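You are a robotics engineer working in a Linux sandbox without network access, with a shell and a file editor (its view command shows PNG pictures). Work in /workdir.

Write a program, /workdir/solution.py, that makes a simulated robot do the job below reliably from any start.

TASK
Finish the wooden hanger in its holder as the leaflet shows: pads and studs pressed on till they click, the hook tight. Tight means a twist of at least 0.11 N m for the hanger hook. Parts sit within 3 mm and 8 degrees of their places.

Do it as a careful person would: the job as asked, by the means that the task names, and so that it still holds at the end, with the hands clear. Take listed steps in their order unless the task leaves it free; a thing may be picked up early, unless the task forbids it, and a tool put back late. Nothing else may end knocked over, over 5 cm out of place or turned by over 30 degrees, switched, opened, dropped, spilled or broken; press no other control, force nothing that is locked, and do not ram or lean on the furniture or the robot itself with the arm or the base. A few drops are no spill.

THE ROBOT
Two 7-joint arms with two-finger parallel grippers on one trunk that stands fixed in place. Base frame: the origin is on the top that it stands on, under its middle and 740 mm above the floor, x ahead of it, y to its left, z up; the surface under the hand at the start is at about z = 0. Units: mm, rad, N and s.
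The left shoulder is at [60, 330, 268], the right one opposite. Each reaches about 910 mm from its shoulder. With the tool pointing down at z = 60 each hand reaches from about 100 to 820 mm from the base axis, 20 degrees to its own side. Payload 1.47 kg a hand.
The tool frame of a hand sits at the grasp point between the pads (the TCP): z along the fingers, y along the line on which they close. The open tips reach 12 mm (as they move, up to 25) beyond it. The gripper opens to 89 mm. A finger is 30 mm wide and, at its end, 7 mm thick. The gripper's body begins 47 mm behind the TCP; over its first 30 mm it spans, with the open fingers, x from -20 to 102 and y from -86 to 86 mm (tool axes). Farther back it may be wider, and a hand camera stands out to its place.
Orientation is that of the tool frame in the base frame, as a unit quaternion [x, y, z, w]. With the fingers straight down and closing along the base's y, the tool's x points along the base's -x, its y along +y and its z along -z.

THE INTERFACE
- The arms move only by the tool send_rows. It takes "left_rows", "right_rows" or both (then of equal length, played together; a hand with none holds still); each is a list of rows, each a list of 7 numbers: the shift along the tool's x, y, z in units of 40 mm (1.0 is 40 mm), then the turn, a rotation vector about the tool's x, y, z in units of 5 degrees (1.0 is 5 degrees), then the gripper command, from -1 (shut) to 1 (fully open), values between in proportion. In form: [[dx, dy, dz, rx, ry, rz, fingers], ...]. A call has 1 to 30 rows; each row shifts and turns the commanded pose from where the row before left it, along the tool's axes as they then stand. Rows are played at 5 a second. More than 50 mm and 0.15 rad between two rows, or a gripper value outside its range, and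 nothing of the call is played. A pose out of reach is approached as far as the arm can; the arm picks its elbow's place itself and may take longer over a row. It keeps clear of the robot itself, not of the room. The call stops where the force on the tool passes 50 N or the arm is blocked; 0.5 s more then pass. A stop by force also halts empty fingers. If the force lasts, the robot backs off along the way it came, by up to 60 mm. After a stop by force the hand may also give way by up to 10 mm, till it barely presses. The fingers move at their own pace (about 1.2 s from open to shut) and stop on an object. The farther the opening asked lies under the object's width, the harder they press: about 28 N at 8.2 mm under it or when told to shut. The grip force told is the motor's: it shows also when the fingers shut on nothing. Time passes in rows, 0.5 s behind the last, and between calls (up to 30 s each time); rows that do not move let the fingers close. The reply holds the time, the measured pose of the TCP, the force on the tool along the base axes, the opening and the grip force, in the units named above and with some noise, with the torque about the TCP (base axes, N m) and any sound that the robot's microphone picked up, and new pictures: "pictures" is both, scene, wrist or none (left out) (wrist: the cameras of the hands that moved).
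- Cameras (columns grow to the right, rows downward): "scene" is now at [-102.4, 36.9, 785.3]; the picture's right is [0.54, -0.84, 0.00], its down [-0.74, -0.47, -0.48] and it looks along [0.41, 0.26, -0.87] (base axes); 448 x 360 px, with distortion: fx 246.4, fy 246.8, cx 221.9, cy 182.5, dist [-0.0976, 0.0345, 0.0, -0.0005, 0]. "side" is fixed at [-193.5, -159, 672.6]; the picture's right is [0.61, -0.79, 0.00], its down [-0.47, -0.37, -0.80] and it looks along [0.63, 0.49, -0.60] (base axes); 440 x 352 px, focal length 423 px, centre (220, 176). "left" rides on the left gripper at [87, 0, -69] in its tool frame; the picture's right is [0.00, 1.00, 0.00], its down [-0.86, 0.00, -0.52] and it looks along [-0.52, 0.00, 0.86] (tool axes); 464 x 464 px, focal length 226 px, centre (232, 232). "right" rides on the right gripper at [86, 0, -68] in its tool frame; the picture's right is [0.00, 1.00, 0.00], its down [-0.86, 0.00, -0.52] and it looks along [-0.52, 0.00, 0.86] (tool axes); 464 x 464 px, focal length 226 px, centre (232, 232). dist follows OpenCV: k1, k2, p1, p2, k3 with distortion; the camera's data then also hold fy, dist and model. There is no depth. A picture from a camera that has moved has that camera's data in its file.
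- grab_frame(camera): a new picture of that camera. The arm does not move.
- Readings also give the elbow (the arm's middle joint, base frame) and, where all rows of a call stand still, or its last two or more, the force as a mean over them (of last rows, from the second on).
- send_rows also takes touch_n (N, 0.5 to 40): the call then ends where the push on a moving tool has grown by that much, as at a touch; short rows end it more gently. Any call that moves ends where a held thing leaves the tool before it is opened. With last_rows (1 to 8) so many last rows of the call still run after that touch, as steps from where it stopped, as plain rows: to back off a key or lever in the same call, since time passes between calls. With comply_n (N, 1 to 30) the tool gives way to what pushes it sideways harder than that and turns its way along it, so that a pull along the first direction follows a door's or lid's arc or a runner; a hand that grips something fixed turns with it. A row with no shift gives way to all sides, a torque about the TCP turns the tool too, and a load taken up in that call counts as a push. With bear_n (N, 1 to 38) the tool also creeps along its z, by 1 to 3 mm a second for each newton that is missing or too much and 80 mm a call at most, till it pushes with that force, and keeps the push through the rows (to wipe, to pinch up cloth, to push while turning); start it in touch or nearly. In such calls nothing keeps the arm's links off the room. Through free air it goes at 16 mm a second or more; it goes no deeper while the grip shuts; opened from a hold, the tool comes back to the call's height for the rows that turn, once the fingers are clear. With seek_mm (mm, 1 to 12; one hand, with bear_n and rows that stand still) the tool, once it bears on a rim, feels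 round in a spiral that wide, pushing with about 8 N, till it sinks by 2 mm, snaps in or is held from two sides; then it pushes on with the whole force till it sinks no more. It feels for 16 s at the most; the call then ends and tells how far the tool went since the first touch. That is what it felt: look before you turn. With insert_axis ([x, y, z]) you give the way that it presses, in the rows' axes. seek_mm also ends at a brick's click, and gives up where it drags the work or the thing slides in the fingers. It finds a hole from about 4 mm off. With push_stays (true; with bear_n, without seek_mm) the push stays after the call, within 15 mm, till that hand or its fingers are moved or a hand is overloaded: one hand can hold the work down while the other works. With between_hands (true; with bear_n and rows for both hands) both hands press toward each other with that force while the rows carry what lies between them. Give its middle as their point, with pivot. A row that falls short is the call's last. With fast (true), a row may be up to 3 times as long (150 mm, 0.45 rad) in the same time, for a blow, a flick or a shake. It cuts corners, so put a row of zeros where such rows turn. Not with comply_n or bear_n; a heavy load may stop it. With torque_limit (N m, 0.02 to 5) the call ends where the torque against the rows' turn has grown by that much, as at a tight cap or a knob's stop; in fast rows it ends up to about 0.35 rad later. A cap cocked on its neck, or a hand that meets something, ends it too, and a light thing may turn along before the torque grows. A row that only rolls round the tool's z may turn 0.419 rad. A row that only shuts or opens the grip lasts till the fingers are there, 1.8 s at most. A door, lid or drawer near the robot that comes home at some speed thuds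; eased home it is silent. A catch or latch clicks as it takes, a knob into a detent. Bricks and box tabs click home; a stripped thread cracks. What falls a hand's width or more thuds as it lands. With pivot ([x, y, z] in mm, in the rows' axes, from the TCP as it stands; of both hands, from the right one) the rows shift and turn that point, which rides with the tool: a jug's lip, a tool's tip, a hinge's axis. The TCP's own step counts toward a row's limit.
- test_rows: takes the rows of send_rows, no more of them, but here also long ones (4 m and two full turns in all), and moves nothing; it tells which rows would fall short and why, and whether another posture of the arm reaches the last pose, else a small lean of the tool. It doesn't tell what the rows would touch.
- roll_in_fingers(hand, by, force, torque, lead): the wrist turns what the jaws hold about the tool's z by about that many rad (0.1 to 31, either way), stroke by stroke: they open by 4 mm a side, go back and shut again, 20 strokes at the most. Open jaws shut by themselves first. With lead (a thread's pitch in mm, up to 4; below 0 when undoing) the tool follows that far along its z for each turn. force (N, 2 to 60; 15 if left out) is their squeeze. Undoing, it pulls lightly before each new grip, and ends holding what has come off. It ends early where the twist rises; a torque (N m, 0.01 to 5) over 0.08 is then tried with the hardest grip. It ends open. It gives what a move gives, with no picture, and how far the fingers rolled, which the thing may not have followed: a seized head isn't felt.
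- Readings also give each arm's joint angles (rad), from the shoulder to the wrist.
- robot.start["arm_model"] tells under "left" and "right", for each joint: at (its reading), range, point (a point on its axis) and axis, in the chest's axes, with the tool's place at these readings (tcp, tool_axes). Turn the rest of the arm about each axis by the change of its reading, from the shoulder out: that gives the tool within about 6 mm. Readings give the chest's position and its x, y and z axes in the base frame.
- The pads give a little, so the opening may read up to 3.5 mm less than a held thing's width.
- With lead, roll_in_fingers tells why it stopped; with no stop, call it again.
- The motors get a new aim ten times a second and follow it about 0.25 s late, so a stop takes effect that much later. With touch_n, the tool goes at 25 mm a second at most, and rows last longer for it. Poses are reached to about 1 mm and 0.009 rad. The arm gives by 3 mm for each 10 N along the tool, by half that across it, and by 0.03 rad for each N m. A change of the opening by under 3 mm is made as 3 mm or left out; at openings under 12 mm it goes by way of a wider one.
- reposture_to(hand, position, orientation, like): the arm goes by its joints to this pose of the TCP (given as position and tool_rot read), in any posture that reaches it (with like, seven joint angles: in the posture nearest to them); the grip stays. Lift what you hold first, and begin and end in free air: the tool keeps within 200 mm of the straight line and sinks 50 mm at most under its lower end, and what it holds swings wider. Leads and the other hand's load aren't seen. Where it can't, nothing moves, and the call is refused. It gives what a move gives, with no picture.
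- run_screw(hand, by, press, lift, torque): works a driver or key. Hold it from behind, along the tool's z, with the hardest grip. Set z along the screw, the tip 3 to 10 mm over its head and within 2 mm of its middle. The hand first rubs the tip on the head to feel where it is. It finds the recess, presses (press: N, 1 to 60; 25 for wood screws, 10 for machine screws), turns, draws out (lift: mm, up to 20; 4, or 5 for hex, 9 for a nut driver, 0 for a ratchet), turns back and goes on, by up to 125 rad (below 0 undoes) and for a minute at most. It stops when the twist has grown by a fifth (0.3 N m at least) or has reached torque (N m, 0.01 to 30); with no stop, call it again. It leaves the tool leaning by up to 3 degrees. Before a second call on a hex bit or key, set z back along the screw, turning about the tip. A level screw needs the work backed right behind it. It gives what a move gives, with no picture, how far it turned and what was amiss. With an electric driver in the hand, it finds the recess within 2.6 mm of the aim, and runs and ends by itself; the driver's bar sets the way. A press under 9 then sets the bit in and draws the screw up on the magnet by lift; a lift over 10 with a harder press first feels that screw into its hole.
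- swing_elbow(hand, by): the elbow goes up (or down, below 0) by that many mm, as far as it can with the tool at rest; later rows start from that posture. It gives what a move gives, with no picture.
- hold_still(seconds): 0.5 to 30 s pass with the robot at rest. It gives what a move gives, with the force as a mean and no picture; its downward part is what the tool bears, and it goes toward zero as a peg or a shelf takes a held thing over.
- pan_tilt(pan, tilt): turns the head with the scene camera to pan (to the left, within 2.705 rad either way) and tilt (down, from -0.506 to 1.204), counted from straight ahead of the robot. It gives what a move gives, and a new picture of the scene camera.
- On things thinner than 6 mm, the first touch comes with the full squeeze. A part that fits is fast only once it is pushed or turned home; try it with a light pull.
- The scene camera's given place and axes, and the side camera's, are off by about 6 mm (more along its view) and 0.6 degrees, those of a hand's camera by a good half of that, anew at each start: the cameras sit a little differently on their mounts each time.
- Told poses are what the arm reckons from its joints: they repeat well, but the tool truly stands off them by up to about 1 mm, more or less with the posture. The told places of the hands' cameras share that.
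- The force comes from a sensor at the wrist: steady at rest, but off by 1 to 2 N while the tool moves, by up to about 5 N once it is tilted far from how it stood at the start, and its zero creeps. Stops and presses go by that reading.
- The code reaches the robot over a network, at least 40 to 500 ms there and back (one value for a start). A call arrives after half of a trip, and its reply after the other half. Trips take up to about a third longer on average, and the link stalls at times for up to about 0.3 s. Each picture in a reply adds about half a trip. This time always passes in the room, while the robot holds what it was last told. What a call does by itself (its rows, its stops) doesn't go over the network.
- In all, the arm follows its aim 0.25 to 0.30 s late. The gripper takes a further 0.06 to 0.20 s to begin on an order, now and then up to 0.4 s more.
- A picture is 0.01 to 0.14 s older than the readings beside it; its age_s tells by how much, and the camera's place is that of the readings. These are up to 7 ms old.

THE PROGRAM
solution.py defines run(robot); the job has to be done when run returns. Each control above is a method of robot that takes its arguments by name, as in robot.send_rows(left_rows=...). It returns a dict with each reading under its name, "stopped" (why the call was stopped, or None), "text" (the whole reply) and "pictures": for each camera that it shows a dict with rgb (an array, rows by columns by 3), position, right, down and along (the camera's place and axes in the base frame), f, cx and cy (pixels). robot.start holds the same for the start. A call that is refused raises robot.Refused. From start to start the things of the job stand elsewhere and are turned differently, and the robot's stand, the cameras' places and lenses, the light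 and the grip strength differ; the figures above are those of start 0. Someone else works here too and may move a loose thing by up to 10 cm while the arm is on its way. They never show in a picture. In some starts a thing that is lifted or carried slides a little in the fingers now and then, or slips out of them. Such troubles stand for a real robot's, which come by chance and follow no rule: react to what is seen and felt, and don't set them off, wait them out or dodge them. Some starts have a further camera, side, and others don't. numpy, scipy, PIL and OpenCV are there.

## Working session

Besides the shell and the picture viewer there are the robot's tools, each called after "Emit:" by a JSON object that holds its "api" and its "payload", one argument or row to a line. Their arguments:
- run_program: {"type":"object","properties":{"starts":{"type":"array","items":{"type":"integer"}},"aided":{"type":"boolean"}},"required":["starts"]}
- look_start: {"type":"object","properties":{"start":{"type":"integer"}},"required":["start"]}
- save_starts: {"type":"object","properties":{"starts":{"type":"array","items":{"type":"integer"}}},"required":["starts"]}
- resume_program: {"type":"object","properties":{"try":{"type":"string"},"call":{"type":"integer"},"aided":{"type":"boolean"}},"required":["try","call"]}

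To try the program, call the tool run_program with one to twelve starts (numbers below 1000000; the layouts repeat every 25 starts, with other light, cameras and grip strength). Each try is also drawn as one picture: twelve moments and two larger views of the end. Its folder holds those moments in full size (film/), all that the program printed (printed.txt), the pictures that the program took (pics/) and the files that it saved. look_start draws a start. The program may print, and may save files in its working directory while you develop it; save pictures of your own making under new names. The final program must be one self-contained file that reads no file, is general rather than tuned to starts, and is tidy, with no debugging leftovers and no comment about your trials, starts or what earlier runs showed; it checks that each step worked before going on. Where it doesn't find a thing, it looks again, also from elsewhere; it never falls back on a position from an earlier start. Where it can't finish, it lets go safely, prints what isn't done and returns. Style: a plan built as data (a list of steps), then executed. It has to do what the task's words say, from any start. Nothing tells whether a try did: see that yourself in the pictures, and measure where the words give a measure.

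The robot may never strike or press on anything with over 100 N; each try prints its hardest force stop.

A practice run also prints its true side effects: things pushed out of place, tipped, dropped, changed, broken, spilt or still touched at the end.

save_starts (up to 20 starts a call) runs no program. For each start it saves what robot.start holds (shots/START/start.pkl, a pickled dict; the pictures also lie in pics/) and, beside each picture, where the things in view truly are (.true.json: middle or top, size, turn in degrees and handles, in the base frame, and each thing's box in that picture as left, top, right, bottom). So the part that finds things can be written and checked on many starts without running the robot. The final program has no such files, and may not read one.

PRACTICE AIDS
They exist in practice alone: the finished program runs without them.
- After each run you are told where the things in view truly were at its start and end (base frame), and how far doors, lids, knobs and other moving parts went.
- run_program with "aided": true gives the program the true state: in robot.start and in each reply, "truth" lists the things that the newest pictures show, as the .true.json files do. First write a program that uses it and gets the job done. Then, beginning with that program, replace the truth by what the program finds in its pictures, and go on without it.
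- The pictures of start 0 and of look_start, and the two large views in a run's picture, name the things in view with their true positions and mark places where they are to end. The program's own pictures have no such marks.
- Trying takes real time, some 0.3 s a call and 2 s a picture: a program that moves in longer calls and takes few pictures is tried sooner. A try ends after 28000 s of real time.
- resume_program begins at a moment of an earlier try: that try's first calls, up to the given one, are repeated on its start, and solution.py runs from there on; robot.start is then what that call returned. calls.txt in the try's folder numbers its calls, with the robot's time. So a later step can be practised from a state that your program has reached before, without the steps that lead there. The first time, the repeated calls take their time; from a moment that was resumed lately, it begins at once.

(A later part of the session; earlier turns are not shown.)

View /workdir/runs/017_start10/film.png

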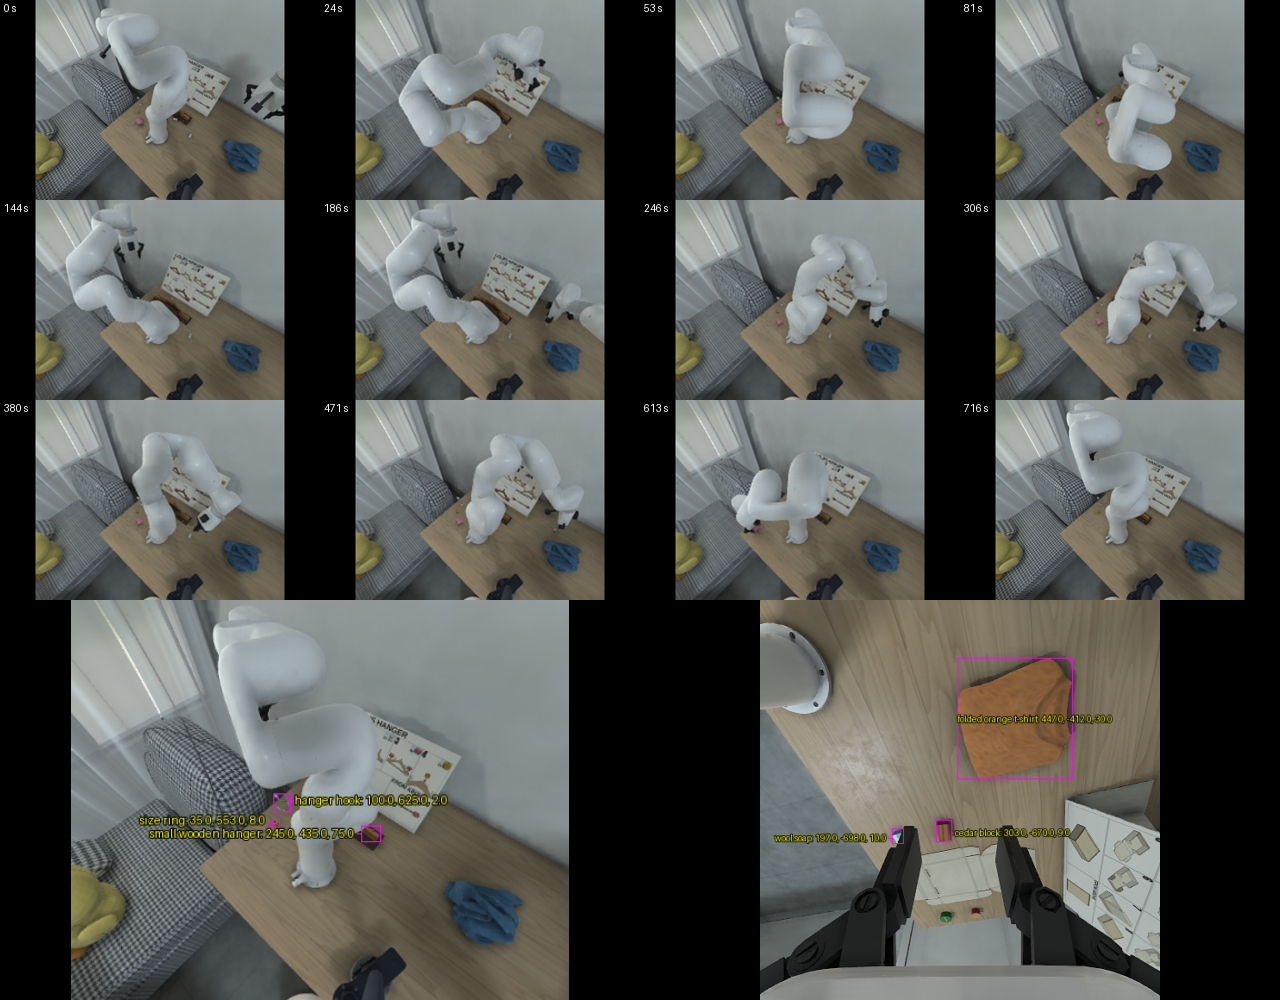

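```bash
cd /workdir && ls && wc -l src/*.py && cat src/00_head* src/10_shapes* src/15_parts*
```

```text
build.sh
cal.py
dev.py
e.py
e4.py
e5.py
e6.py
e7.py
ed.py
exp_base.py
kin0.py
last.sh
layouts.py
lib.py
mont.py
pics
plantest.py
r2.py
rect.py
runs
sfm.py
sfm0.pkl
shots
show_truth.py
sm.py
sn.py
snaps.py
solution.py
src
start0
t.py
t2.py
truthlib.py
v
   80 src/00_head.py
  135 src/10_shapes.py
  165 src/15_parts.py
   71 src/30_world.py
  144 src/40_kinematics.py
  111 src/50_planner.py
  149 src/60_arm.py
  357 src/65_vision.py
  147 src/70_eyes.py
  322 src/80_job.py
 1681 total
"""Finishes the wooden hanger: studs, pads, size ring and hook, in the leaflet's order.

Lengths are in mm, angles in rad, forces in N. A pose is a 4 x 4 matrix in the base frame.
"""
import itertools
from dataclasses import dataclass, field, replace
from typing import Callable

import cv2
import numpy as np
from scipy import ndimage
from scipy.spatial import ConvexHull
from scipy.spatial.transform import Rotation

DEG = np.pi / 180
UP = np.array([0.0, 0.0, 1.0])


class Trouble(Exception):
    """Something did not work out; the step may be tried afresh."""


class Failure(Exception):
    """A step cannot be finished."""


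# ---------------------------------------------------------------- poses

def pose(place=(0, 0, 0), turn=(0, 0, 0)):
    """Pose from a place and a rotation vector."""
    result = np.eye(4)
    result[:3, :3] = cv2.Rodrigues(np.array(turn, float))[0]
    result[:3, 3] = place
    return result


def flat_pose(x, y, yaw):
    return pose((x, y, 0), (0, 0, yaw))


def moved(frame, shift):
    """The pose, or the poses, shifted along the base axes."""
    result = np.array(frame, float)
    result[..., :3, 3] += shift
    return result


def apply(frame, points):
    return np.asarray(points, float) @ np.swapaxes(frame[..., :3, :3], -1, -2) + frame[..., None, :3, 3]


def inverse(frame):
    return np.linalg.inv(frame)


def unit(vector):
    return vector / np.maximum(np.linalg.norm(vector, axis=-1, keepdims=True), 1e-9)


def heading(yaw):
    return np.array([np.cos(yaw), np.sin(yaw), 0.0])


def azimuth(vector):
    return np.arctan2(vector[1], vector[0])


def wrap(angle):
    return (angle + np.pi) % (2 * np.pi) - np.pi


def turn_between(first, second):
    """Rotation vector from one pose to another, in the axes of the first."""
    return Rotation.from_matrix(np.swapaxes(first[..., :3, :3], -1, -2) @ second[..., :3, :3]).as_rotvec()


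def tool_pose(place, yaw, pitch=0.0):
    """Fingers down, the camera's side toward yaw; pitch leans the wrist toward the camera's side."""
    return pose(place, (0, 0, yaw)) @ pose(turn=(np.pi, 0, 0)) @ pose(turn=(0, -pitch, 0))


# ---------------------------------------------------------------- shapes

BEVELS = unit(np.array([way for way in itertools.product((-1.0, 0.0, 1.0), repeat=3) if any(way) and way[2] >= 0]))


class Solid:
    """A convex body. A shape is a list of them."""

    def __init__(self, corners):
        hull = ConvexHull(corners)
        self.corners = hull.points[hull.vertices]
        self.normals = np.unique(np.vstack([hull.equations[:, :3], BEVELS]).round(4), axis=0)
        self.offsets = (self.corners @ self.normals.T).max(0)
        self.middle = (self.corners.min(0) + self.corners.max(0)) / 2
        self.half = self.corners.max(0) - self.middle
        faces = hull.equations[:, :3]
        self.creases = [hull.points[np.delete(hull.simplices[face], corner)]
                        for (face, corner), other in np.ndenumerate(hull.neighbors)
                        if face < other and faces[face] @ faces[other] < 0.82]

    def distance(self, points):
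        return (points @ self.normals.T - self.offsets).max(-1)

    def cast(self, origin, rays):
        """How far each ray goes until it enters (inf where it misses), and the normal there."""
        rate = rays @ self.normals.T + 1e-12
        reach = (self.offsets - self.normals @ origin) / rate
        entries = np.where(rate < 0, reach, -np.inf)
        entry, leaving = entries.max(1), np.where(rate > 0, reach, np.inf).min(1)
        return np.where((entry > 0) & (entry < leaving), entry, np.inf), self.normals[entries.argmax(1)]


def cast(shape, origin, rays):
    depth, normals = np.full(len(rays), np.inf), np.zeros((len(rays), 3))
    for solid in shape:
        reach, facing = solid.cast(origin, rays)
        nearer = reach < depth
        depth[nearer], normals[nearer] = reach[nearer], facing[nearer]
    return depth, normals


def placed(shape, frame):
    return [Solid(apply(frame, solid.corners)) for solid in shape]


def corners_of(shape):
    return np.vstack([solid.corners for solid in shape])


def grounded(corners):
    """The body round these corners, with all that lies under it."""
    return Solid(np.vstack([corners, corners * (1, 1, 0) - 20 * UP]))


def box(xs, ys, zs):
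    return Solid(list(itertools.product(xs, ys, zs)))


def lathe(*profile, at=(0, 0)):
    """Round body from (height, radius) pairs."""
    return Solid([(*at, z) + radius * heading(k * np.pi / 10) for z, radius in profile for k in range(20)])


def wire(path, radius):
    """Bent rod along (x, z) points."""
    path = np.array([(x, 0, z) for x, z in path], float)
    across = np.cross(unit(np.gradient(path, axis=0)), (0, 1, 0))
    rims = [[point + radius * (np.cos(a) * side + (0, np.sin(a), 0)) for a in np.arange(12) * np.pi / 6]
            for point, side in zip(path, across)]
    return [Solid(first + second) for first, second in zip(rims, rims[1:])]


def plank(outline, side=1):
    """Piece of the hanger's board from (x, z) points."""
    return Solid([(side * x, y, z) for x, z in outline for y in (-6, 6)])


# The hanger's frame: x along it to the robot's right, y away from the robot, the origin on the table.
BOARD = [plank([(-20, 79), (20, 79), (20, 106), (16, 110), (-16, 110), (-20, 106)])] + [
    plank(outline, side) for side in (-1, 1) for outline in (
        [(100, 12), (150, 12), (150, 46), (146, 50), (100, 50)],
        [(100, 25), (100, 50), (77, 78), (55, 78), (55, 55.4)],
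        [(55, 55.4), (55, 78), (20, 106), (20, 79)])]
PINS = [lathe((110, 4.5), (126, 4.5)), lathe((126, 3), (138, 3))] + [
    lathe((z, 2.5), (z + 7, 2.5), at=(side * x, 0)) for side in (-1, 1) for x, z in ((67, 78), (125, 50))]
HOLDER = [box((-160, 160), (-35, 35), (0, 12))] + [box((-70, 70), (6.5 * side, 22.5 * side), (12, 50)) for side in (-1, 1)]
HANGER = BOARD + PINS + HOLDER

# The leaflet's frame: like the hanger's, from the middle of its lower edge. What lies behind it is kept out of.
LEAFLET = [Solid([(x, y, z) for x in (-210, 210) for y, z in ((0, 2), (4, 0), (139, 265), (143, 263))])]
BEHIND_LEAFLET = [Solid(apply(flat_pose(0, 185, yaw), box((-900, 900), (0, 600), (0, 1200)).corners)) for yaw in (-0.2, 0.2)]

ARM_FOOT = [lathe((0, 67), (330, 67)), box((-115, 0), (-30, 30), (0, 70))]


# ---------------------------------------------------------------- the hand

WIDE_OPEN = 88.8


def tip_reach(opening):
    """How far the fingertips reach beyond the TCP: they swing out as they close."""
    return np.sqrt(55 ** 2 - (opening / 2 - 8.9) ** 2) - 30.04


def balls(xs, ys, zs, radius):
    return [(*place, radius) for place in itertools.product(xs, ys, zs)]


def hand_balls(opening):
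    """Balls (x, y, z, radius) in the tool frame that cover the hand, its camera and the flange."""
    tip, half = tip_reach(opening), opening / 2
    cover = balls((-13, 0, 13), np.linspace(-40, 40, 6), (-58, -74), 15)
    cover += balls((-15, 15), np.linspace(-33, 33, 4), (-95, -120, -145), 24)
    cover += balls((-41,), (0,), (-95, -112), 24) + balls((0,), (0,), (-175, -215, -255), 54)
    cover += [(94, 0, -84, 24), (70, 0, -102, 12), (55, 0, -112, 12), (42, 0, -120, 12)]
    for side in (-1, 1):
        cover += balls(np.linspace(-14, 14, 6), (side * (half + 3.5),), tip - np.linspace(2, 44, 7), 4)
        cover += balls((-6, 6), (side * (half + 8),), tip - np.linspace(14, 44, 4), 6)
        knuckle = np.linspace((0, side * (half + 8), tip - 50), (0, side * (47 + 0.36 * opening), -44 - 0.3 * opening), 4)
        cover += [(*place, 11) for place in knuckle] + balls((-7, 7), (side * (0.6 * half + 10),), (tip - 58,), 12)
    return np.array(cover)


def hand_shape(opening):
    """What the hand hides in its own camera's pictures."""
    tip, half = tip_reach(opening), opening / 2
    shape = [box((-28, 28), (-54, 54), (-110, -46))]
    for side in (-1, 1):
        shape.append(box((-17, 17), (side * (half - 1), side * (half + 12)), (tip - 62, tip + 1)))
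        shape.append(Solid([(x, side * y, z) for x in (-10, 10) for y, z in (
            (half + 16, tip - 36), (half, tip - 40), (8, -50), (58 + 0.36 * opening, -36 - 0.3 * opening), (50, -95))]))
    return shape


# ---------------------------------------------------------------- the parts and the ways to grip them

FIT, TURN, SHIFT = range(3)


@dataclass(eq=False)
class Grip:
    """One way to take a resting part: to fit it, to turn it onto another face or only to shift it."""
    purpose: int
    tool: np.ndarray        # tool pose in the frame of the part's place on the table
    width: float            # of the part between the fingers
    opening: float          # of the fingers on their way down
    cost: float = 0.0
    slack: float = 3.0      # by how much the opening may differ from the width in a good grip
    rest_after: str = None
    tool_after: np.ndarray = None


@dataclass(eq=False)
class Kind:
    """A part's frame has its origin in the middle of its foot, with z up when it is fitted."""
    name: str
    count: int
    colour: str
    sure: float             # the support from which it counts as seen
    shape: list
    symmetry: int           # number of turns about z that leave it the same
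    rests: dict             # how it can rest: its pose in the frame of its place on the table
    grips: dict = field(default_factory=dict)

    @property
    def height(self):
        return corners_of(self.shape)[:, 2].max()

    @property
    def radius(self):
        return np.linalg.norm(np.ptp(corners_of(self.shape), axis=0)) / 2 + 4

    def allow(self, rest, grips, rest_after=None):
        for grip in grips:
            grip.rest_after = rest_after or rest
            grip.tool_after = self.rests[grip.rest_after] @ inverse(self.rests[rest]) @ grip.tool
            self.grips.setdefault(rest, []).append(grip)


@dataclass(eq=False)
class Part:
    kind: Kind
    rest: str
    place: np.ndarray
    support: float = 0.0    # how well the pictures bear it out
    doubtful: bool = False  # whether they bear out another way to lie about as well
    views: list = field(default_factory=list)       # close views since it was last touched
    fitted: bool = False

    @property
    def pose(self):
        return self.place @ self.kind.rests[self.rest]

    @property
    def corners(self):
        return apply(self.pose, corners_of(self.kind.shape))

    @property
    def middle(self):
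        return np.array([*self.place[:2, 3], (self.place[2, 3] + self.corners[:, 2].max()) / 2])

    @property
    def symmetry(self):
        """The number of turns on the table that leave it the same."""
        if abs(self.kind.rests[self.rest][2, 2]) > 0.9:
            return self.kind.symmetry
        return 2 if len(self.kind.shape) == 1 else 1

    def overlaps(self, other):
        return np.linalg.norm((self.place - other.place)[:2, 3]) < 0.7 * self.kind.radius

    def lies_like(self, other, tolerance=20 * DEG):
        return self.rest == other.rest and abs(turn_between(other.place, self.turned_like(other.place))[2]) < tolerance

    def turned_like(self, place):
        """Its place, turned as near to the given one as its symmetry allows."""
        pitch = 2 * np.pi / self.symmetry
        yaw = turn_between(self.place, place)[2]
        return self.place @ flat_pose(0, 0, yaw if self.symmetry > 2 else pitch * round(yaw / pitch))


def lying(length, height, roll=0.0, droop=0.0):
    """On its side, the foot toward +x."""
    return pose((length / 2, 0, height), (0, -np.pi / 2 - droop, 0)) @ pose(turn=(0, 0, roll))


def inverted(length):
    return pose((0, 0, length), (0, np.pi, 0))


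def from_above(yaws, tips, width, gaps=(10, 5)):
    """Square grips on an upright part, with the fingertips at that height."""
    return [Grip(FIT, tool_pose((0, 0, tips + tip_reach(width)), yaw * DEG), width, width + 2 * gap, 10 / gap)
            for yaw in yaws for gap in gaps]


def pinches(point, yaws, width, cost=0.0, slack=3.0, tips=1.5, pitches=(0, 15, -15, 30, -30, -45, -58)):
    """Grips round a point of a part, square or leaning, that are good enough to shift it."""
    grips = []
    for yaw, pitch, gap in itertools.product(yaws, np.array(pitches) * DEG, (9, 4)):
        depth = (point[2] - tips) / (abs(np.sin(pitch)) + np.cos(pitch))
        for aside in [np.sign(pitch) * (15 - depth)] if pitch else (0, -10, 10):
            tool = tool_pose(point, yaw * DEG, pitch) @ pose((-aside, 0, depth - tip_reach(width)))
            grips.append(Grip(SHIFT, tool, width, width + 2 * gap, cost + abs(pitch) + abs(aside) / 15 + 10 / gap, slack))
    return grips


def quarter_turn(face, width, reach=17.5, pitch=60):
    """Grips from the side that bring the face at x = face to the bottom, with the fingertips just above it."""
    tool = tool_pose((face - reach, 0, 1.5), 0, -pitch * DEG) @ pose((15, 0, -tip_reach(width)))
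    return [Grip(TURN, tool, width, width + 2 * gap, 10 / gap) for gap in (11, 7)]


ALL_ROUND = range(0, 360, 15)

STUD = Kind("stud", 2, "pale", sure=0.72, symmetry=24,
            shape=[lathe((0, 7.5), (9, 7.5), (13, 5.2)), lathe((13, 5.2), (16, 5.2)), lathe((16, 5.2), (19, 8), (23, 8), (25, 6))],
            rests={"upright": pose(), "lying": lying(25, 7.5, droop=-1.5 * DEG), "inverted": inverted(25)})
STUD.allow("upright", from_above(ALL_ROUND, 5, 16) + pinches((0, 0, 9), ALL_ROUND, 16))
STUD.allow("lying", quarter_turn(12.5, 16), "upright")
STUD.allow("lying", pinches((0, 0, 8), (0, 180), 16) + pinches((0, 0, 8), (90, 270), 25, cost=0.5)
           + pinches((0, 0, 8), (20, 160, 200, 340), 23, cost=1.5, slack=10)
           + pinches((0, 0, 8), (70, 110, 250, 290), 28, cost=2, slack=14))
STUD.allow("inverted", quarter_turn(8, 16), "lying")
STUD.allow("inverted", pinches((0, 0, 18), ALL_ROUND, 16))

PAD = Kind("pad", 2, "pink", sure=0.6, symmetry=2,
           shape=[Solid([(x, side * y, z) for x in (-21, 21) for side in (-1, 1) for y, z in ((18, 12), (18, 24), (12, 30))]),
                  box((-21, 21), (7, 18), (0, 12)), box((-21, 21), (-18, -7), (0, 12))],
           rests={"upright": pose(), "on end": lying(30, 21), "on side": lying(30, 18, np.pi / 2), "inverted": inverted(30)})
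PAD.allow("upright", from_above((0, 180), 8, 36))
PAD.allow("on end", quarter_turn(15, 36), "upright")
PAD.allow("on side", quarter_turn(15, 42), "upright")
PAD.allow("inverted", quarter_turn(21, 36), "on end")
for pad_rest, pad_width, pad_length in (("upright", 36, 42), ("inverted", 36, 42), ("on end", 36, 30), ("on side", 42, 30)):
    PAD.allow(pad_rest, pinches((0, 0, 18), (0, 180), pad_width, tips=5) + pinches((0, 0, 18), (90, 270), pad_length, tips=5))
PAD.allow("upright", pinches((0, 0, 18), (20, 70, 110, 160, 200, 250, 290, 340), 51, cost=2, slack=17, tips=5))

RING = Kind("size ring", 1, "yellow", sure=0.55, symmetry=24, shape=[lathe((0, 11), (16, 11))],
            rests={"upright": pose(), "lying": lying(16, 11)})
RING.allow("upright", from_above(ALL_ROUND, 3, 22) + pinches((0, 0, 11), ALL_ROUND, 22))
RING.allow("lying", quarter_turn(8, 22, reach=16), "upright")
RING.allow("lying", pinches((0, 0, 11), (0, 180), 22) + pinches((0, 0, 11), (90, 270), 16))

# The hook's loop is closed on its +x side.
HOOK_LOOP = [(22 * np.cos(a), 58 + 22 * np.sin(a)) for a in np.linspace(-38, 193, 11) * DEG]
HOOK = Kind("hook", 1, "chrome", sure=0.55, symmetry=1,
            shape=[lathe((0, 11), (4, 11)), lathe((4, 8), (15, 8), (19, 2.5))] + wire([(0, 18), (0, 29)] + HOOK_LOOP, 2),
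            rests={"upright": pose(), "lying left": lying(82, 10.9, np.pi / 2, 6.5 * DEG),
                   "lying right": lying(82, 10.9, -np.pi / 2, 6.5 * DEG)})
HOOK.allow("upright", from_above((0, 180), 40, 4, gaps=(18, 10)) + pinches((0, 0, 72), (0, 180), 4, tips=45))
for hook_rest in ("lying left", "lying right"):
    HOOK.allow(hook_rest, quarter_turn(41, 16, reach=15, pitch=63), "upright")
    HOOK.allow(hook_rest, pinches((36, 0, 11), (0, 180), 22))
    # With one finger inside the loop and the fingertips on the table.
    HOOK.allow(hook_rest, [Grip(SHIFT, tool_pose((-17, 0, tip_reach(12)) + 18 * heading(way * DEG), (way + side) * DEG),
                                12, 30, cost=6, slack=6) for way in (135, 160, 180, 200, 225) for side in (-90, 90)])
```

```bash
cd /workdir && cat src/30_world* src/40_kin* 
```

```text
# ---------------------------------------------------------------- what is known of the table

CELL = 5.0
GRID = np.stack(np.meshgrid(np.arange(-250, 800, CELL), np.arange(-400, 950, CELL), [0.0], indexing="ij"), -1)[:, :, 0]
UNSURVEYED_HEIGHT = 280.0
UNSEEN_HEIGHT = 90.0


def on_grid(values, points):
    """Looks up a map over the table at these points."""
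    cells = np.rint((points[..., :2] - GRID[0, 0, :2]) / CELL)
    cells = np.clip(cells, 0, np.array(values.shape) - 1).astype(int)
    return values[cells[..., 0], cells[..., 1]]


class World:
    """At first only the table round the arm's foot is known, and the hands have to keep high."""

    def __init__(self, robot_solids, foot):
        self.robot_solids = robot_solids
        self.hanger = None
        self.hanger_solids, self.leaflet_solids, self.kept_out = [], [], []
        self.parts = []
        self.table = (np.linalg.norm(GRID - foot, axis=2) < 300) & (GRID[..., 0] > foot[0])
        self.heights = np.full(GRID.shape[:2], UNSURVEYED_HEIGHT)

    def set_hanger(self, frame):
        self.hanger = frame
        self.hanger_solids = [grounded(apply(frame, solid.corners)) for solid in HANGER]

    def set_leaflet(self, frame):
        self.leaflet_solids = [grounded(apply(frame, corners_of(LEAFLET)))]
        self.kept_out = placed(BEHIND_LEAFLET, frame)

    def set_table(self, table):
        """Where no bare table was seen, something is taken to stand."""
        self.table = table
        self.heights = np.clip(1.5 * (CELL * ndimage.distance_transform_edt(~table) - 30), 0, UNSEEN_HEIGHT)

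    def missing(self, kind):
        return kind.count - sum(part.kind is kind for part in self.parts)

    def screens(self):
        """The large things that hide parts."""
        return self.robot_solids + self.hanger_solids + self.leaflet_solids

    def obstacles(self, without=()):
        parts = [grounded(part.corners) for part in self.parts if part not in without]
        return self.hanger_solids + self.leaflet_solids + self.kept_out + parts

    def clearance(self, points, radii, solids, most=10.0):
        """The smallest gap, up to most, between each row of balls and these solids or the ground."""
        gaps = np.minimum(most, 4 * (points[..., 2] - radii + 5 - on_grid(self.heights, points)))
        radii = np.broadcast_to(radii, gaps.shape)
        low, high = (points - radii[..., None]).min(1), (points + radii[..., None]).max(1)
        for solid in solids:
            rows = np.flatnonzero((np.maximum(low - solid.middle, solid.middle - high) < solid.half + most).all(1))
            near = np.nonzero((np.abs(points[rows] - solid.middle) - solid.half).max(2) < radii[rows] + most)
            near = rows[near[0]], near[1]
            gaps[near] = np.minimum(gaps[near], solid.distance(points[near]) - radii[near])
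        return gaps.min(1)

    def free_spots(self, part):
        """Points on the bare table with room round them for this part and the fingers."""
        room = 35 + part.kind.height / 2
        inside = CELL * ndimage.distance_transform_edt(self.table) > room + 15
        spots = GRID[::7, ::7][inside[::7, ::7]]
        gaps = np.min([solid.distance(spots) for solid in self.obstacles([part]) + self.robot_solids], axis=0)
        return spots[gaps > room]


# ---------------------------------------------------------------- the arm's reach

ARM_RADII = np.array([75, 70, 70, 72, 78])
JOINT_MARGINS = np.array([0.2, 0.2, 0.2, 0.015, 0.2, 0.2, 0.15])
SAFE_HEIGHT = 330.0
EASY_RADIUS = 260.0


class Chain:
    """Kinematics of one arm, for many postures at once.

    A stance gives a tool pose by its radius and bearing from the arm's foot, its height,
    its yaw counted from that bearing, and its pitch.
    """

    def __init__(self, model, chest):
        self.rest = np.array(model["at"])
        self.low, self.high = np.array(model["range"]).T
        self.points = apply(chest, model["point"])
        self.axes = unit(np.array(model["axis"]) @ chest[:3, :3].T)
        self.foot = self.points[0] * (1, 1, 0)
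        self.tool = chest @ pose(model["tcp"], Rotation.from_matrix(np.array(model["tool_axes"]).T).as_rotvec())
        self.twists = np.zeros((7, 4, 4))
        for twist, axis, point in zip(self.twists, self.axes, self.points):
            twist[:3, :3] = np.cross(np.eye(3), axis)
            twist[:3, 3] = -twist[:3, :3] @ point

    def stances(self, tools):
        x, y, z = np.moveaxis(tools[..., :3, 3] - self.foot, -1, 0)
        bearing = np.arctan2(y, x)
        yaw = np.arctan2(tools[..., 0, 1], -tools[..., 1, 1])
        pitch = np.arctan2(-tools[..., 2, 0], -tools[..., 2, 2])
        return np.stack([np.hypot(x, y), bearing, z, wrap(yaw - bearing), pitch], -1)

    def tools(self, stances):
        radius, bearing, z, yaw, pitch = np.reshape(stances, (-1, 5)).T
        tools = np.tile(np.eye(4), (len(z), 1, 1))
        tools[:, :3, :3] = Rotation.from_euler("ZXY", np.c_[bearing + yaw, np.full(len(z), np.pi), -pitch]).as_matrix()
        tools[:, :3, 3] = self.foot + np.c_[radius * np.cos(bearing), radius * np.sin(bearing), z]
        return tools.reshape(*np.shape(stances)[:-1], 4, 4)

    def effort(self, tool, tools):
        """A rough measure of how far the arm has to go from one pose to others."""
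        return np.linalg.norm((self.stances(tools) - self.stances(tool)) * (0.003, 1, 0.003, 0.4, 0.6), axis=-1)

    def forward(self, angles):
        """Tool poses, and a point on each joint's axis with its direction."""
        frame = np.eye(4)
        points, axes = [], []
        for change, twist, point, axis in zip((angles - self.rest).T, self.twists, self.points, self.axes):
            change = change[:, None, None]
            frame = frame @ (np.eye(4) + np.sin(change) * twist + (1 - np.cos(change)) * (twist @ twist))
            points.append(frame[:, :3, :3] @ point + frame[:, :3, 3])
            axes.append(frame[:, :3, :3] @ axis)
        return frame @ self.tool, np.stack(points, 1), np.stack(axes, 1)

    def solve(self, goals, angles, rounds):
        """Postures near the given ones that reach the goals, and how far they missed in the last round."""
        for _ in range(rounds):
            tools, points, axes = self.forward(angles)
            turn = Rotation.from_matrix(goals[:, :3, :3] @ np.swapaxes(tools[:, :3, :3], 1, 2)).as_rotvec()
            error = np.hstack([(goals[:, :3, 3] - tools[:, :3, 3]) / 250, turn])
            slope = np.concatenate([np.cross(axes, tools[:, None, :3, 3] - points) / 250, axes], 2)
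            step = (slope @ np.linalg.solve(np.swapaxes(slope, 1, 2) @ slope + 1e-3 * np.eye(6), error[..., None]))[..., 0]
            step /= np.maximum(1, np.abs(step).max(1, keepdims=True) / 0.4)
            angles = np.clip(angles + step, self.low, self.high)
        return angles, 250 * np.linalg.norm(error, axis=1)

    def postures(self, tools):
        """The elbow-up postures for these tool poses, and which of them are in reach."""
        goals = self.stances(tools)
        sense = np.sign(self.axes[0, 2])
        angles = np.tile([0, -0.55, 0, 2.55, 0, 1.15, 0], (len(goals), 1))
        angles[:, 0], angles[:, 6] = sense * goals[:, 1], -sense * np.clip(goals[:, 3], -2.9, 2.9)
        starts = self.stances(self.forward(angles)[0])
        for share in np.linspace(0.2, 1, 5):
            angles, _ = self.solve(self.tools(starts + share * (goals - starts)), angles, 2)
        angles, miss = self.solve(tools, angles, 4)
        return angles, miss < 0.5

    def links(self, angles):
        """Middles of the balls that cover the arm from the elbow to the wrist."""
        points = self.forward(angles)[1]
        return np.linspace(points[:, 3], points[:, 5], len(ARM_RADII), axis=1)


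class Space:
    """Where an arm can go among the things on the table, with these balls (tool frame) for its hand and load."""

    def __init__(self, chain, world, without=()):
        self.chain, self.world, self.solids = chain, world, world.obstacles(without)

    def hand_gaps(self, tools, cover):
        return self.world.clearance(apply(tools, cover[:, :3]), cover[:, 3], self.solids + self.world.robot_solids)

    def arm_gaps(self, angles):
        return self.world.clearance(self.chain.links(angles), ARM_RADII, self.solids)

    def ease(self, tools, cover):
        """From 0 to 1 for poses that are barely to easily reached; below 0 for those that are not."""
        ease = self.hand_gaps(tools, cover) / 10
        for lift in (0, HOVER):
            left = np.flatnonzero(ease > 0)
            if len(left):
                angles, reached = self.chain.postures(moved(tools[left], lift * UP))
                slack = (np.minimum(angles - self.chain.low, self.chain.high - angles) - JOINT_MARGINS).min(1)
                margins = [ease[left], self.arm_gaps(angles) / 10, 6 * slack, 4 * (angles[:, 5] - 0.15)]
                ease[left] = np.where(reached, np.min(margins, axis=0), -1)
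        return ease

    def route(self, start, angles, goal, cover):
        """The lowest clear way between two poses, as a pose for each row; or None."""
        first, last = self.chain.stances(start), self.chain.stances(goal)
        lowest = min(first[2], last[2])
        margin = min(6, *self.hand_gaps(np.array([start, goal]), cover)) - 0.5
        for height in [lowest] + [z for z in (110, 150, 190, 240, 290, SAFE_HEIGHT + 40) if z > lowest + 10]:
            ends = [np.array([*end[:2], max(end[2], height), *end[3:]]) for end in (first, last)]
            eased = [np.array([max(end[0], EASY_RADIUS), *end[1:4], 0]) for end in ends]
            for middle in ([], [(eased[0] + eased[1]) / 2], eased):
                tools = self.between([first, ends[0], *middle, ends[1], last])
                if self.hand_gaps(tools, cover).min() > margin and self.followed(tools, angles):
                    return tools
        return None

    def between(self, stances):
        steps = [stances[:1]]
        for first, second in zip(stances, stances[1:]):
            change = second - first
            length = np.linalg.norm(change[:3] * (1, max(first[0], second[0]), 1))
            count = np.ceil(max(length / 24, np.hypot(change[1] + change[3], change[4]) / 0.12))
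            steps.append(np.linspace(first, second, int(count) + 1)[1:])
        return self.chain.tools(np.vstack(steps))

    def followed(self, tools, angles):
        """Whether the arm, starting from these angles, can follow the poses, stays clear and keeps its wrist bent."""
        track = [angles[None]]
        for tool in tools:
            angles, miss = self.chain.solve(tool[None], track[-1], 3)
            if miss[0] > 2 or abs(angles[0, 5]) < min(0.15, abs(track[0][0, 5]) - 0.05):
                return False
            track.append(angles)
        return self.arm_gaps(np.vstack(track)).min() > min(0, self.arm_gaps(track[0])[0] - 1)
```

```bash
cd /workdir && cat src/50_* src/60_* 
```

```text
# ---------------------------------------------------------------- choosing the next move for a part

HOVER = 55.0


@dataclass
class Move:
    part: Part
    grip: Grip
    target: np.ndarray      # the part's place afterwards: on the table, or its home on the hanger

    @property
    def pick(self):
        return self.part.place @ self.grip.tool

    @property
    def drop(self):
        return self.target @ self.grip.tool_after


def release_opening(kind, grip):
    """The hook's loop has to pass between the fingers that stood it up."""
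    return 72 if kind is HOOK and grip.purpose == TURN else grip.width + 20


def loaded_balls(part, grip):
    """Balls that cover the hand with this part in it, even if that slides a little."""
    held = inverse(grip.tool) @ part.kind.rests[part.rest]
    load = [(*apply(held, [solid.middle])[0], np.linalg.norm(solid.half)) for solid in part.kind.shape]
    return np.vstack([hand_balls(grip.width), load, np.add(load, (0, 0, 10, 0))])


class Planner:
    """Plans for one arm's chain. Parts are left where the chain of the fitting arm can go on with them."""

    def __init__(self, chain, fitter, world):
        self.chain, self.fitter, self.world = chain, fitter, world
        self.failures = []      # grips that did not work out; others are tried first

    def clearing_move(self, part, tool):
        """Shifts another part that is in the way."""
        others = [other for other in self.world.parts if other is not part and not other.fitted]
        for other in sorted(others, key=lambda other: np.linalg.norm(other.middle - part.middle)):
            if self.usable(part, Space(self.chain, self.world, [part, other]), tool):
                move = self.next_move(other, tool, away_from=part.middle)
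                if move:
                    return move
        return None

    def next_move(self, part, tool, home=None, away_from=None):
        """Fits the part if it can; else turns it, or shifts it to where there is room. Without a home it only shifts."""
        space = Space(self.chain, self.world, [part])
        grips = self.usable(part, space, tool)
        for purpose in (SHIFT,) if home is None else (FIT, TURN, SHIFT):
            for grip in [grip for grip in grips if grip.purpose == purpose][:6]:
                targets = self.homes(part, grip, space, home) if purpose == FIT else self.spots(part, grip, space, away_from)
                for target in itertools.islice(targets, 3):
                    move = Move(part, grip, target)
                    start, goal = moved(move.pick, HOVER * UP), moved(move.drop, HOVER * UP)
                    if space.route(start, self.chain.postures(start[None])[0][0], goal, loaded_balls(part, grip)) is not None:
                        return move
        return None

    @staticmethod
    def grip_ease(space, place, grips):
        ease = np.zeros(len(grips))
        for width, opening in {(grip.width, grip.opening) for grip in grips}:
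            alike = [k for k, grip in enumerate(grips) if (grip.width, grip.opening) == (width, opening)]
            tools = place @ np.array([grips[k].tool for k in alike])
            over_table = on_grid(space.world.table, apply(tools, [(0, 0, 20)])[:, 0])
            ease[alike] = over_table * space.ease(tools, np.vstack([hand_balls(opening), hand_balls(width)]))
        return ease

    def usable(self, part, space, tool):
        """The grips that can be had where the part is, the best first."""
        grips = part.kind.grips[part.rest]
        ease = self.grip_ease(space, part.place, grips)
        costs = np.array([grip.cost + 2 * self.failures.count(grip) for grip in grips]) - 3 * np.sqrt(np.abs(ease))
        costs += 0.3 * self.chain.effort(tool, part.place @ np.array([grip.tool for grip in grips]))
        return [grips[k] for k in np.argsort(costs) if ease[k] > 0]

    def homes(self, part, grip, space, home):
        """The turns of the part in its home that the hand can bring it to, best with the camera over the nearer end."""
        targets = np.array([home @ flat_pose(0, 0, k * 2 * np.pi / part.kind.symmetry) for k in range(part.kind.symmetry)])
        tools = targets @ grip.tool_after
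        ease = space.ease(tools, hand_balls(release_opening(part.kind, grip)))
        outward = unit((home[:3, 3] - self.world.hanger[:3, 3]) * (1, 1, 0))
        costs = 0.2 * self.chain.effort(part.place @ grip.tool, tools) - ease - tools[:, :3, 0] @ outward
        costs -= 10 * np.abs(tools[:, :3, 0] @ home[:3, 0])
        return (targets[k] for k in np.argsort(costs) if ease[k] > 0)

    def spots(self, part, grip, space, away_from):
        """Places on the table, the nearest first, where this grip can leave the part ready for its next move."""
        spots = self.world.free_spots(part)
        radii = np.linalg.norm(spots - self.fitter.foot, axis=1)
        spots = spots[(radii > 230) & (radii < 560)]
        if away_from is not None:
            spots = spots[np.linalg.norm(spots - away_from, axis=1) > 160]
        spots = spots[np.argsort(np.linalg.norm(spots - part.middle, axis=1))][:120]
        onward = [other for other in part.kind.grips[grip.rest_after] if other.purpose != SHIFT][::2]
        cover, later = hand_balls(release_opening(part.kind, grip)), Space(self.fitter, self.world, [part])
        for k in range(0, len(spots), 8):
            targets = np.array([pose(spot, (0, 0, yaw * DEG)) for spot in spots[k:k + 8] for yaw in ALL_ROUND])
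            tools = targets @ grip.tool_after
            ease = space.ease(tools, cover)
            for index in np.argsort(self.chain.effort(part.place @ grip.tool, tools)):
                if ease[index] > 0.9 and all(
                        self.grip_ease(later, targets[index] @ flat_pose(0, 0, yaw), onward).max() > 0.9 for yaw in (-0.25, 0, 0.25)):
                    yield targets[index]


# ---------------------------------------------------------------- driving an arm

class NoWay(Trouble):
    """No clear way leads to a pose."""


class Arm:
    def __init__(self, robot, side):
        self.robot, self.side, self.reading = robot, side, robot.start
        chest = pose(robot.start["chest position"])
        chest[:3, :3] = np.array(robot.start["chest axes"]).T
        self.chain = Chain(robot.start["arm_model"][side], chest)
        self.aim = self.tool                # the commanded pose
        self.asked = self.opening           # the commanded opening
        self.held = 0.0                     # the width of what the fingers hold
        self.clicks = 0                     # how many were heard

    def read(self, name):
        return np.array(self.reading[f"{self.side}_{name}"], float)

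    @property
    def tool(self):
        return pose(self.read("position"), Rotation.from_quat(self.read("tool_rot")).as_rotvec())

    @property
    def opening(self):
        return float(self.read("opening"))

    def rows(self, poses):
        rows = []
        for first, second in zip([self.aim, *poses], poses):
            shift, turn = (inverse(first) @ second)[:3, 3] / 40, turn_between(first, second) / (5 * DEG)
            rows.append(np.round([*shift, *turn, np.clip(self.asked / 44.4 - 1, -1, 1)], 7).tolist())
        return {f"{self.side}_rows": rows}

    def play(self, poses, pictures="none", **options):
        """Goes through these poses, one a row. Tells why it was stopped, or None."""
        for k in range(0, len(poses), 30):
            some = list(poses[k:k + 30])
            self.reading = self.robot.send_rows(**self.rows(some), pictures=pictures, **options)
            self.clicks += any(sound in str(self.reading.get("heard")) for sound in ("snap", "click"))
            stopped = self.reading["stopped"]
            self.aim = self.tool if stopped or "bear_n" in options else some[-1]
            if stopped:
                break
        if self.held and "left the tool" in str(stopped):
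            self.rest(4)
        if self.held and self.opening < self.held / 2:
            self.held = 0.0
            raise Trouble("the part slipped out of the fingers")
        return stopped

    def rest(self, rows=2, **options):
        return self.play([self.aim] * rows, **options)

    def settle(self):
        """In free air the tool stands where it is commanded; presses and stops leave that unknown."""
        tool = self.tool
        if np.linalg.norm(tool[:3, 3] - self.aim[:3, 3]) > 1.3 or np.linalg.norm(turn_between(tool, self.aim)) > 0.012:
            self.aim = tool

    def line(self, goal, step=15.0, **options):
        """Goes straight to the goal."""
        shift, turn = goal[:3, 3] - self.aim[:3, 3], turn_between(self.aim, goal)
        count = int(max(np.linalg.norm(shift) / step, np.linalg.norm(turn) / 0.12)) + 1
        poses = [moved(self.aim, share * shift) @ pose(turn=share * turn) for share in np.arange(1, count + 1) / count]
        return self.play(poses + [goal], **options)

    def glide(self, goal, step=15.0):
        """Goes straight to a goal in free air, and makes sure that it got there."""
        for _ in range(3):
            self.line(goal, step)
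            self.settle()
            if np.allclose(self.aim, goal):
                return

    def lift(self, height):
        self.glide(self.chain.tools(self.chain.stances(moved(self.tool, height * UP))), step=10)

    def fingers(self, opening):
        self.asked, self.held = opening, 0.0
        self.rest(3)

    def press(self, forces):
        """Pushes straight down from a touch, with one force after the other, until something clicks.

        The arm bends sideways under the load, so the aim leans against that.
        """
        touch, clicks = self.tool, self.clicks
        lean, depth, push = -0.5 * heading(self.chain.stances(touch)[1]), 0.0, 0.0
        for force in forces:
            depth += 0.3 * max(force - push, 0)
            self.play([moved(touch, depth * (lean - UP))] * 3, touch_n=float(np.clip(46 - push, 2, 40)))
            push = self.read("wrist_force")[2]
            if self.clicks > clicks or self.tool[2, 3] < touch[2, 3] - 8:
                break
            lean -= ((self.tool - touch)[:3, 3] - 0.15 * self.read("wrist_force")) * (1, 1, 0) / (depth + 2)
        self.line(moved(touch, 4 * UP), step=5)

    def travel(self, goal, space, cover=None):
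        """Goes to a pose by a clear way."""
        cover = hand_balls(max(self.opening, self.asked)) if cover is None else cover
        self.raise_elbow()
        if not self.follow(goal, space, cover):
            start, end = (self.chain.stances(tool) for tool in (self.aim, goal))
            above = [self.chain.tools(np.array([300, bearing, SAFE_HEIGHT + 70, np.clip(yaw, -2.8, 2.8), 0]))
                     for _, bearing, _, yaw, _ in (start, end)]
            raised = self.follow(above[0], space, cover) or self.follow(moved(self.aim, (SAFE_HEIGHT - start[2]) * UP), space, cover)
            if not (raised and self.reposture(above[1]) and self.follow(goal, space, cover)):
                raise NoWay("no clear way for the arm")

    def follow(self, goal, space, cover):
        poses = space.route(self.aim, self.read("joint angles"), goal, cover)
        if poses is None:
            return False
        outline = poses[::-(len(poses) // 30 + 1)][::-1]
        if "fall short" in self.robot.test_rows(**self.rows(list(outline)))["text"]:
            return False
        stopped = self.play([*poses, goal])
        self.settle()
        if stopped or np.linalg.norm(self.tool[:3, 3] - goal[:3, 3]) > 8:
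            raise Trouble(f"the arm did not get there ({stopped})")
        if not np.allclose(self.aim, goal):
            self.glide(goal)
        return True

    def raise_elbow(self):
        """Rows let the elbow wander sideways; this brings it back up."""
        angles, reached = self.chain.postures(self.aim[None])
        elbow = self.chain.forward(angles)[1][0, 3]
        if reached[0] and np.linalg.norm(elbow - self.read("elbow")) > 60 and elbow[2] > self.read("elbow")[2] + 3:
            try:
                self.reading = self.robot.swing_elbow(hand=self.side, by=float(elbow[2] - self.read("elbow")[2]))
            except self.robot.Refused:
                return
            self.settle()

    def reposture(self, goal):
        try:
            self.reading = self.robot.reposture_to(hand=self.side, position=goal[:3, 3].tolist(),
                                                   orientation=Rotation.from_matrix(goal[:3, :3]).as_quat().tolist(),
                                                   like=self.chain.postures(goal[None])[0][0].tolist())
        except self.robot.Refused:
            return False
        self.aim = goal
        self.settle()
        return True
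```

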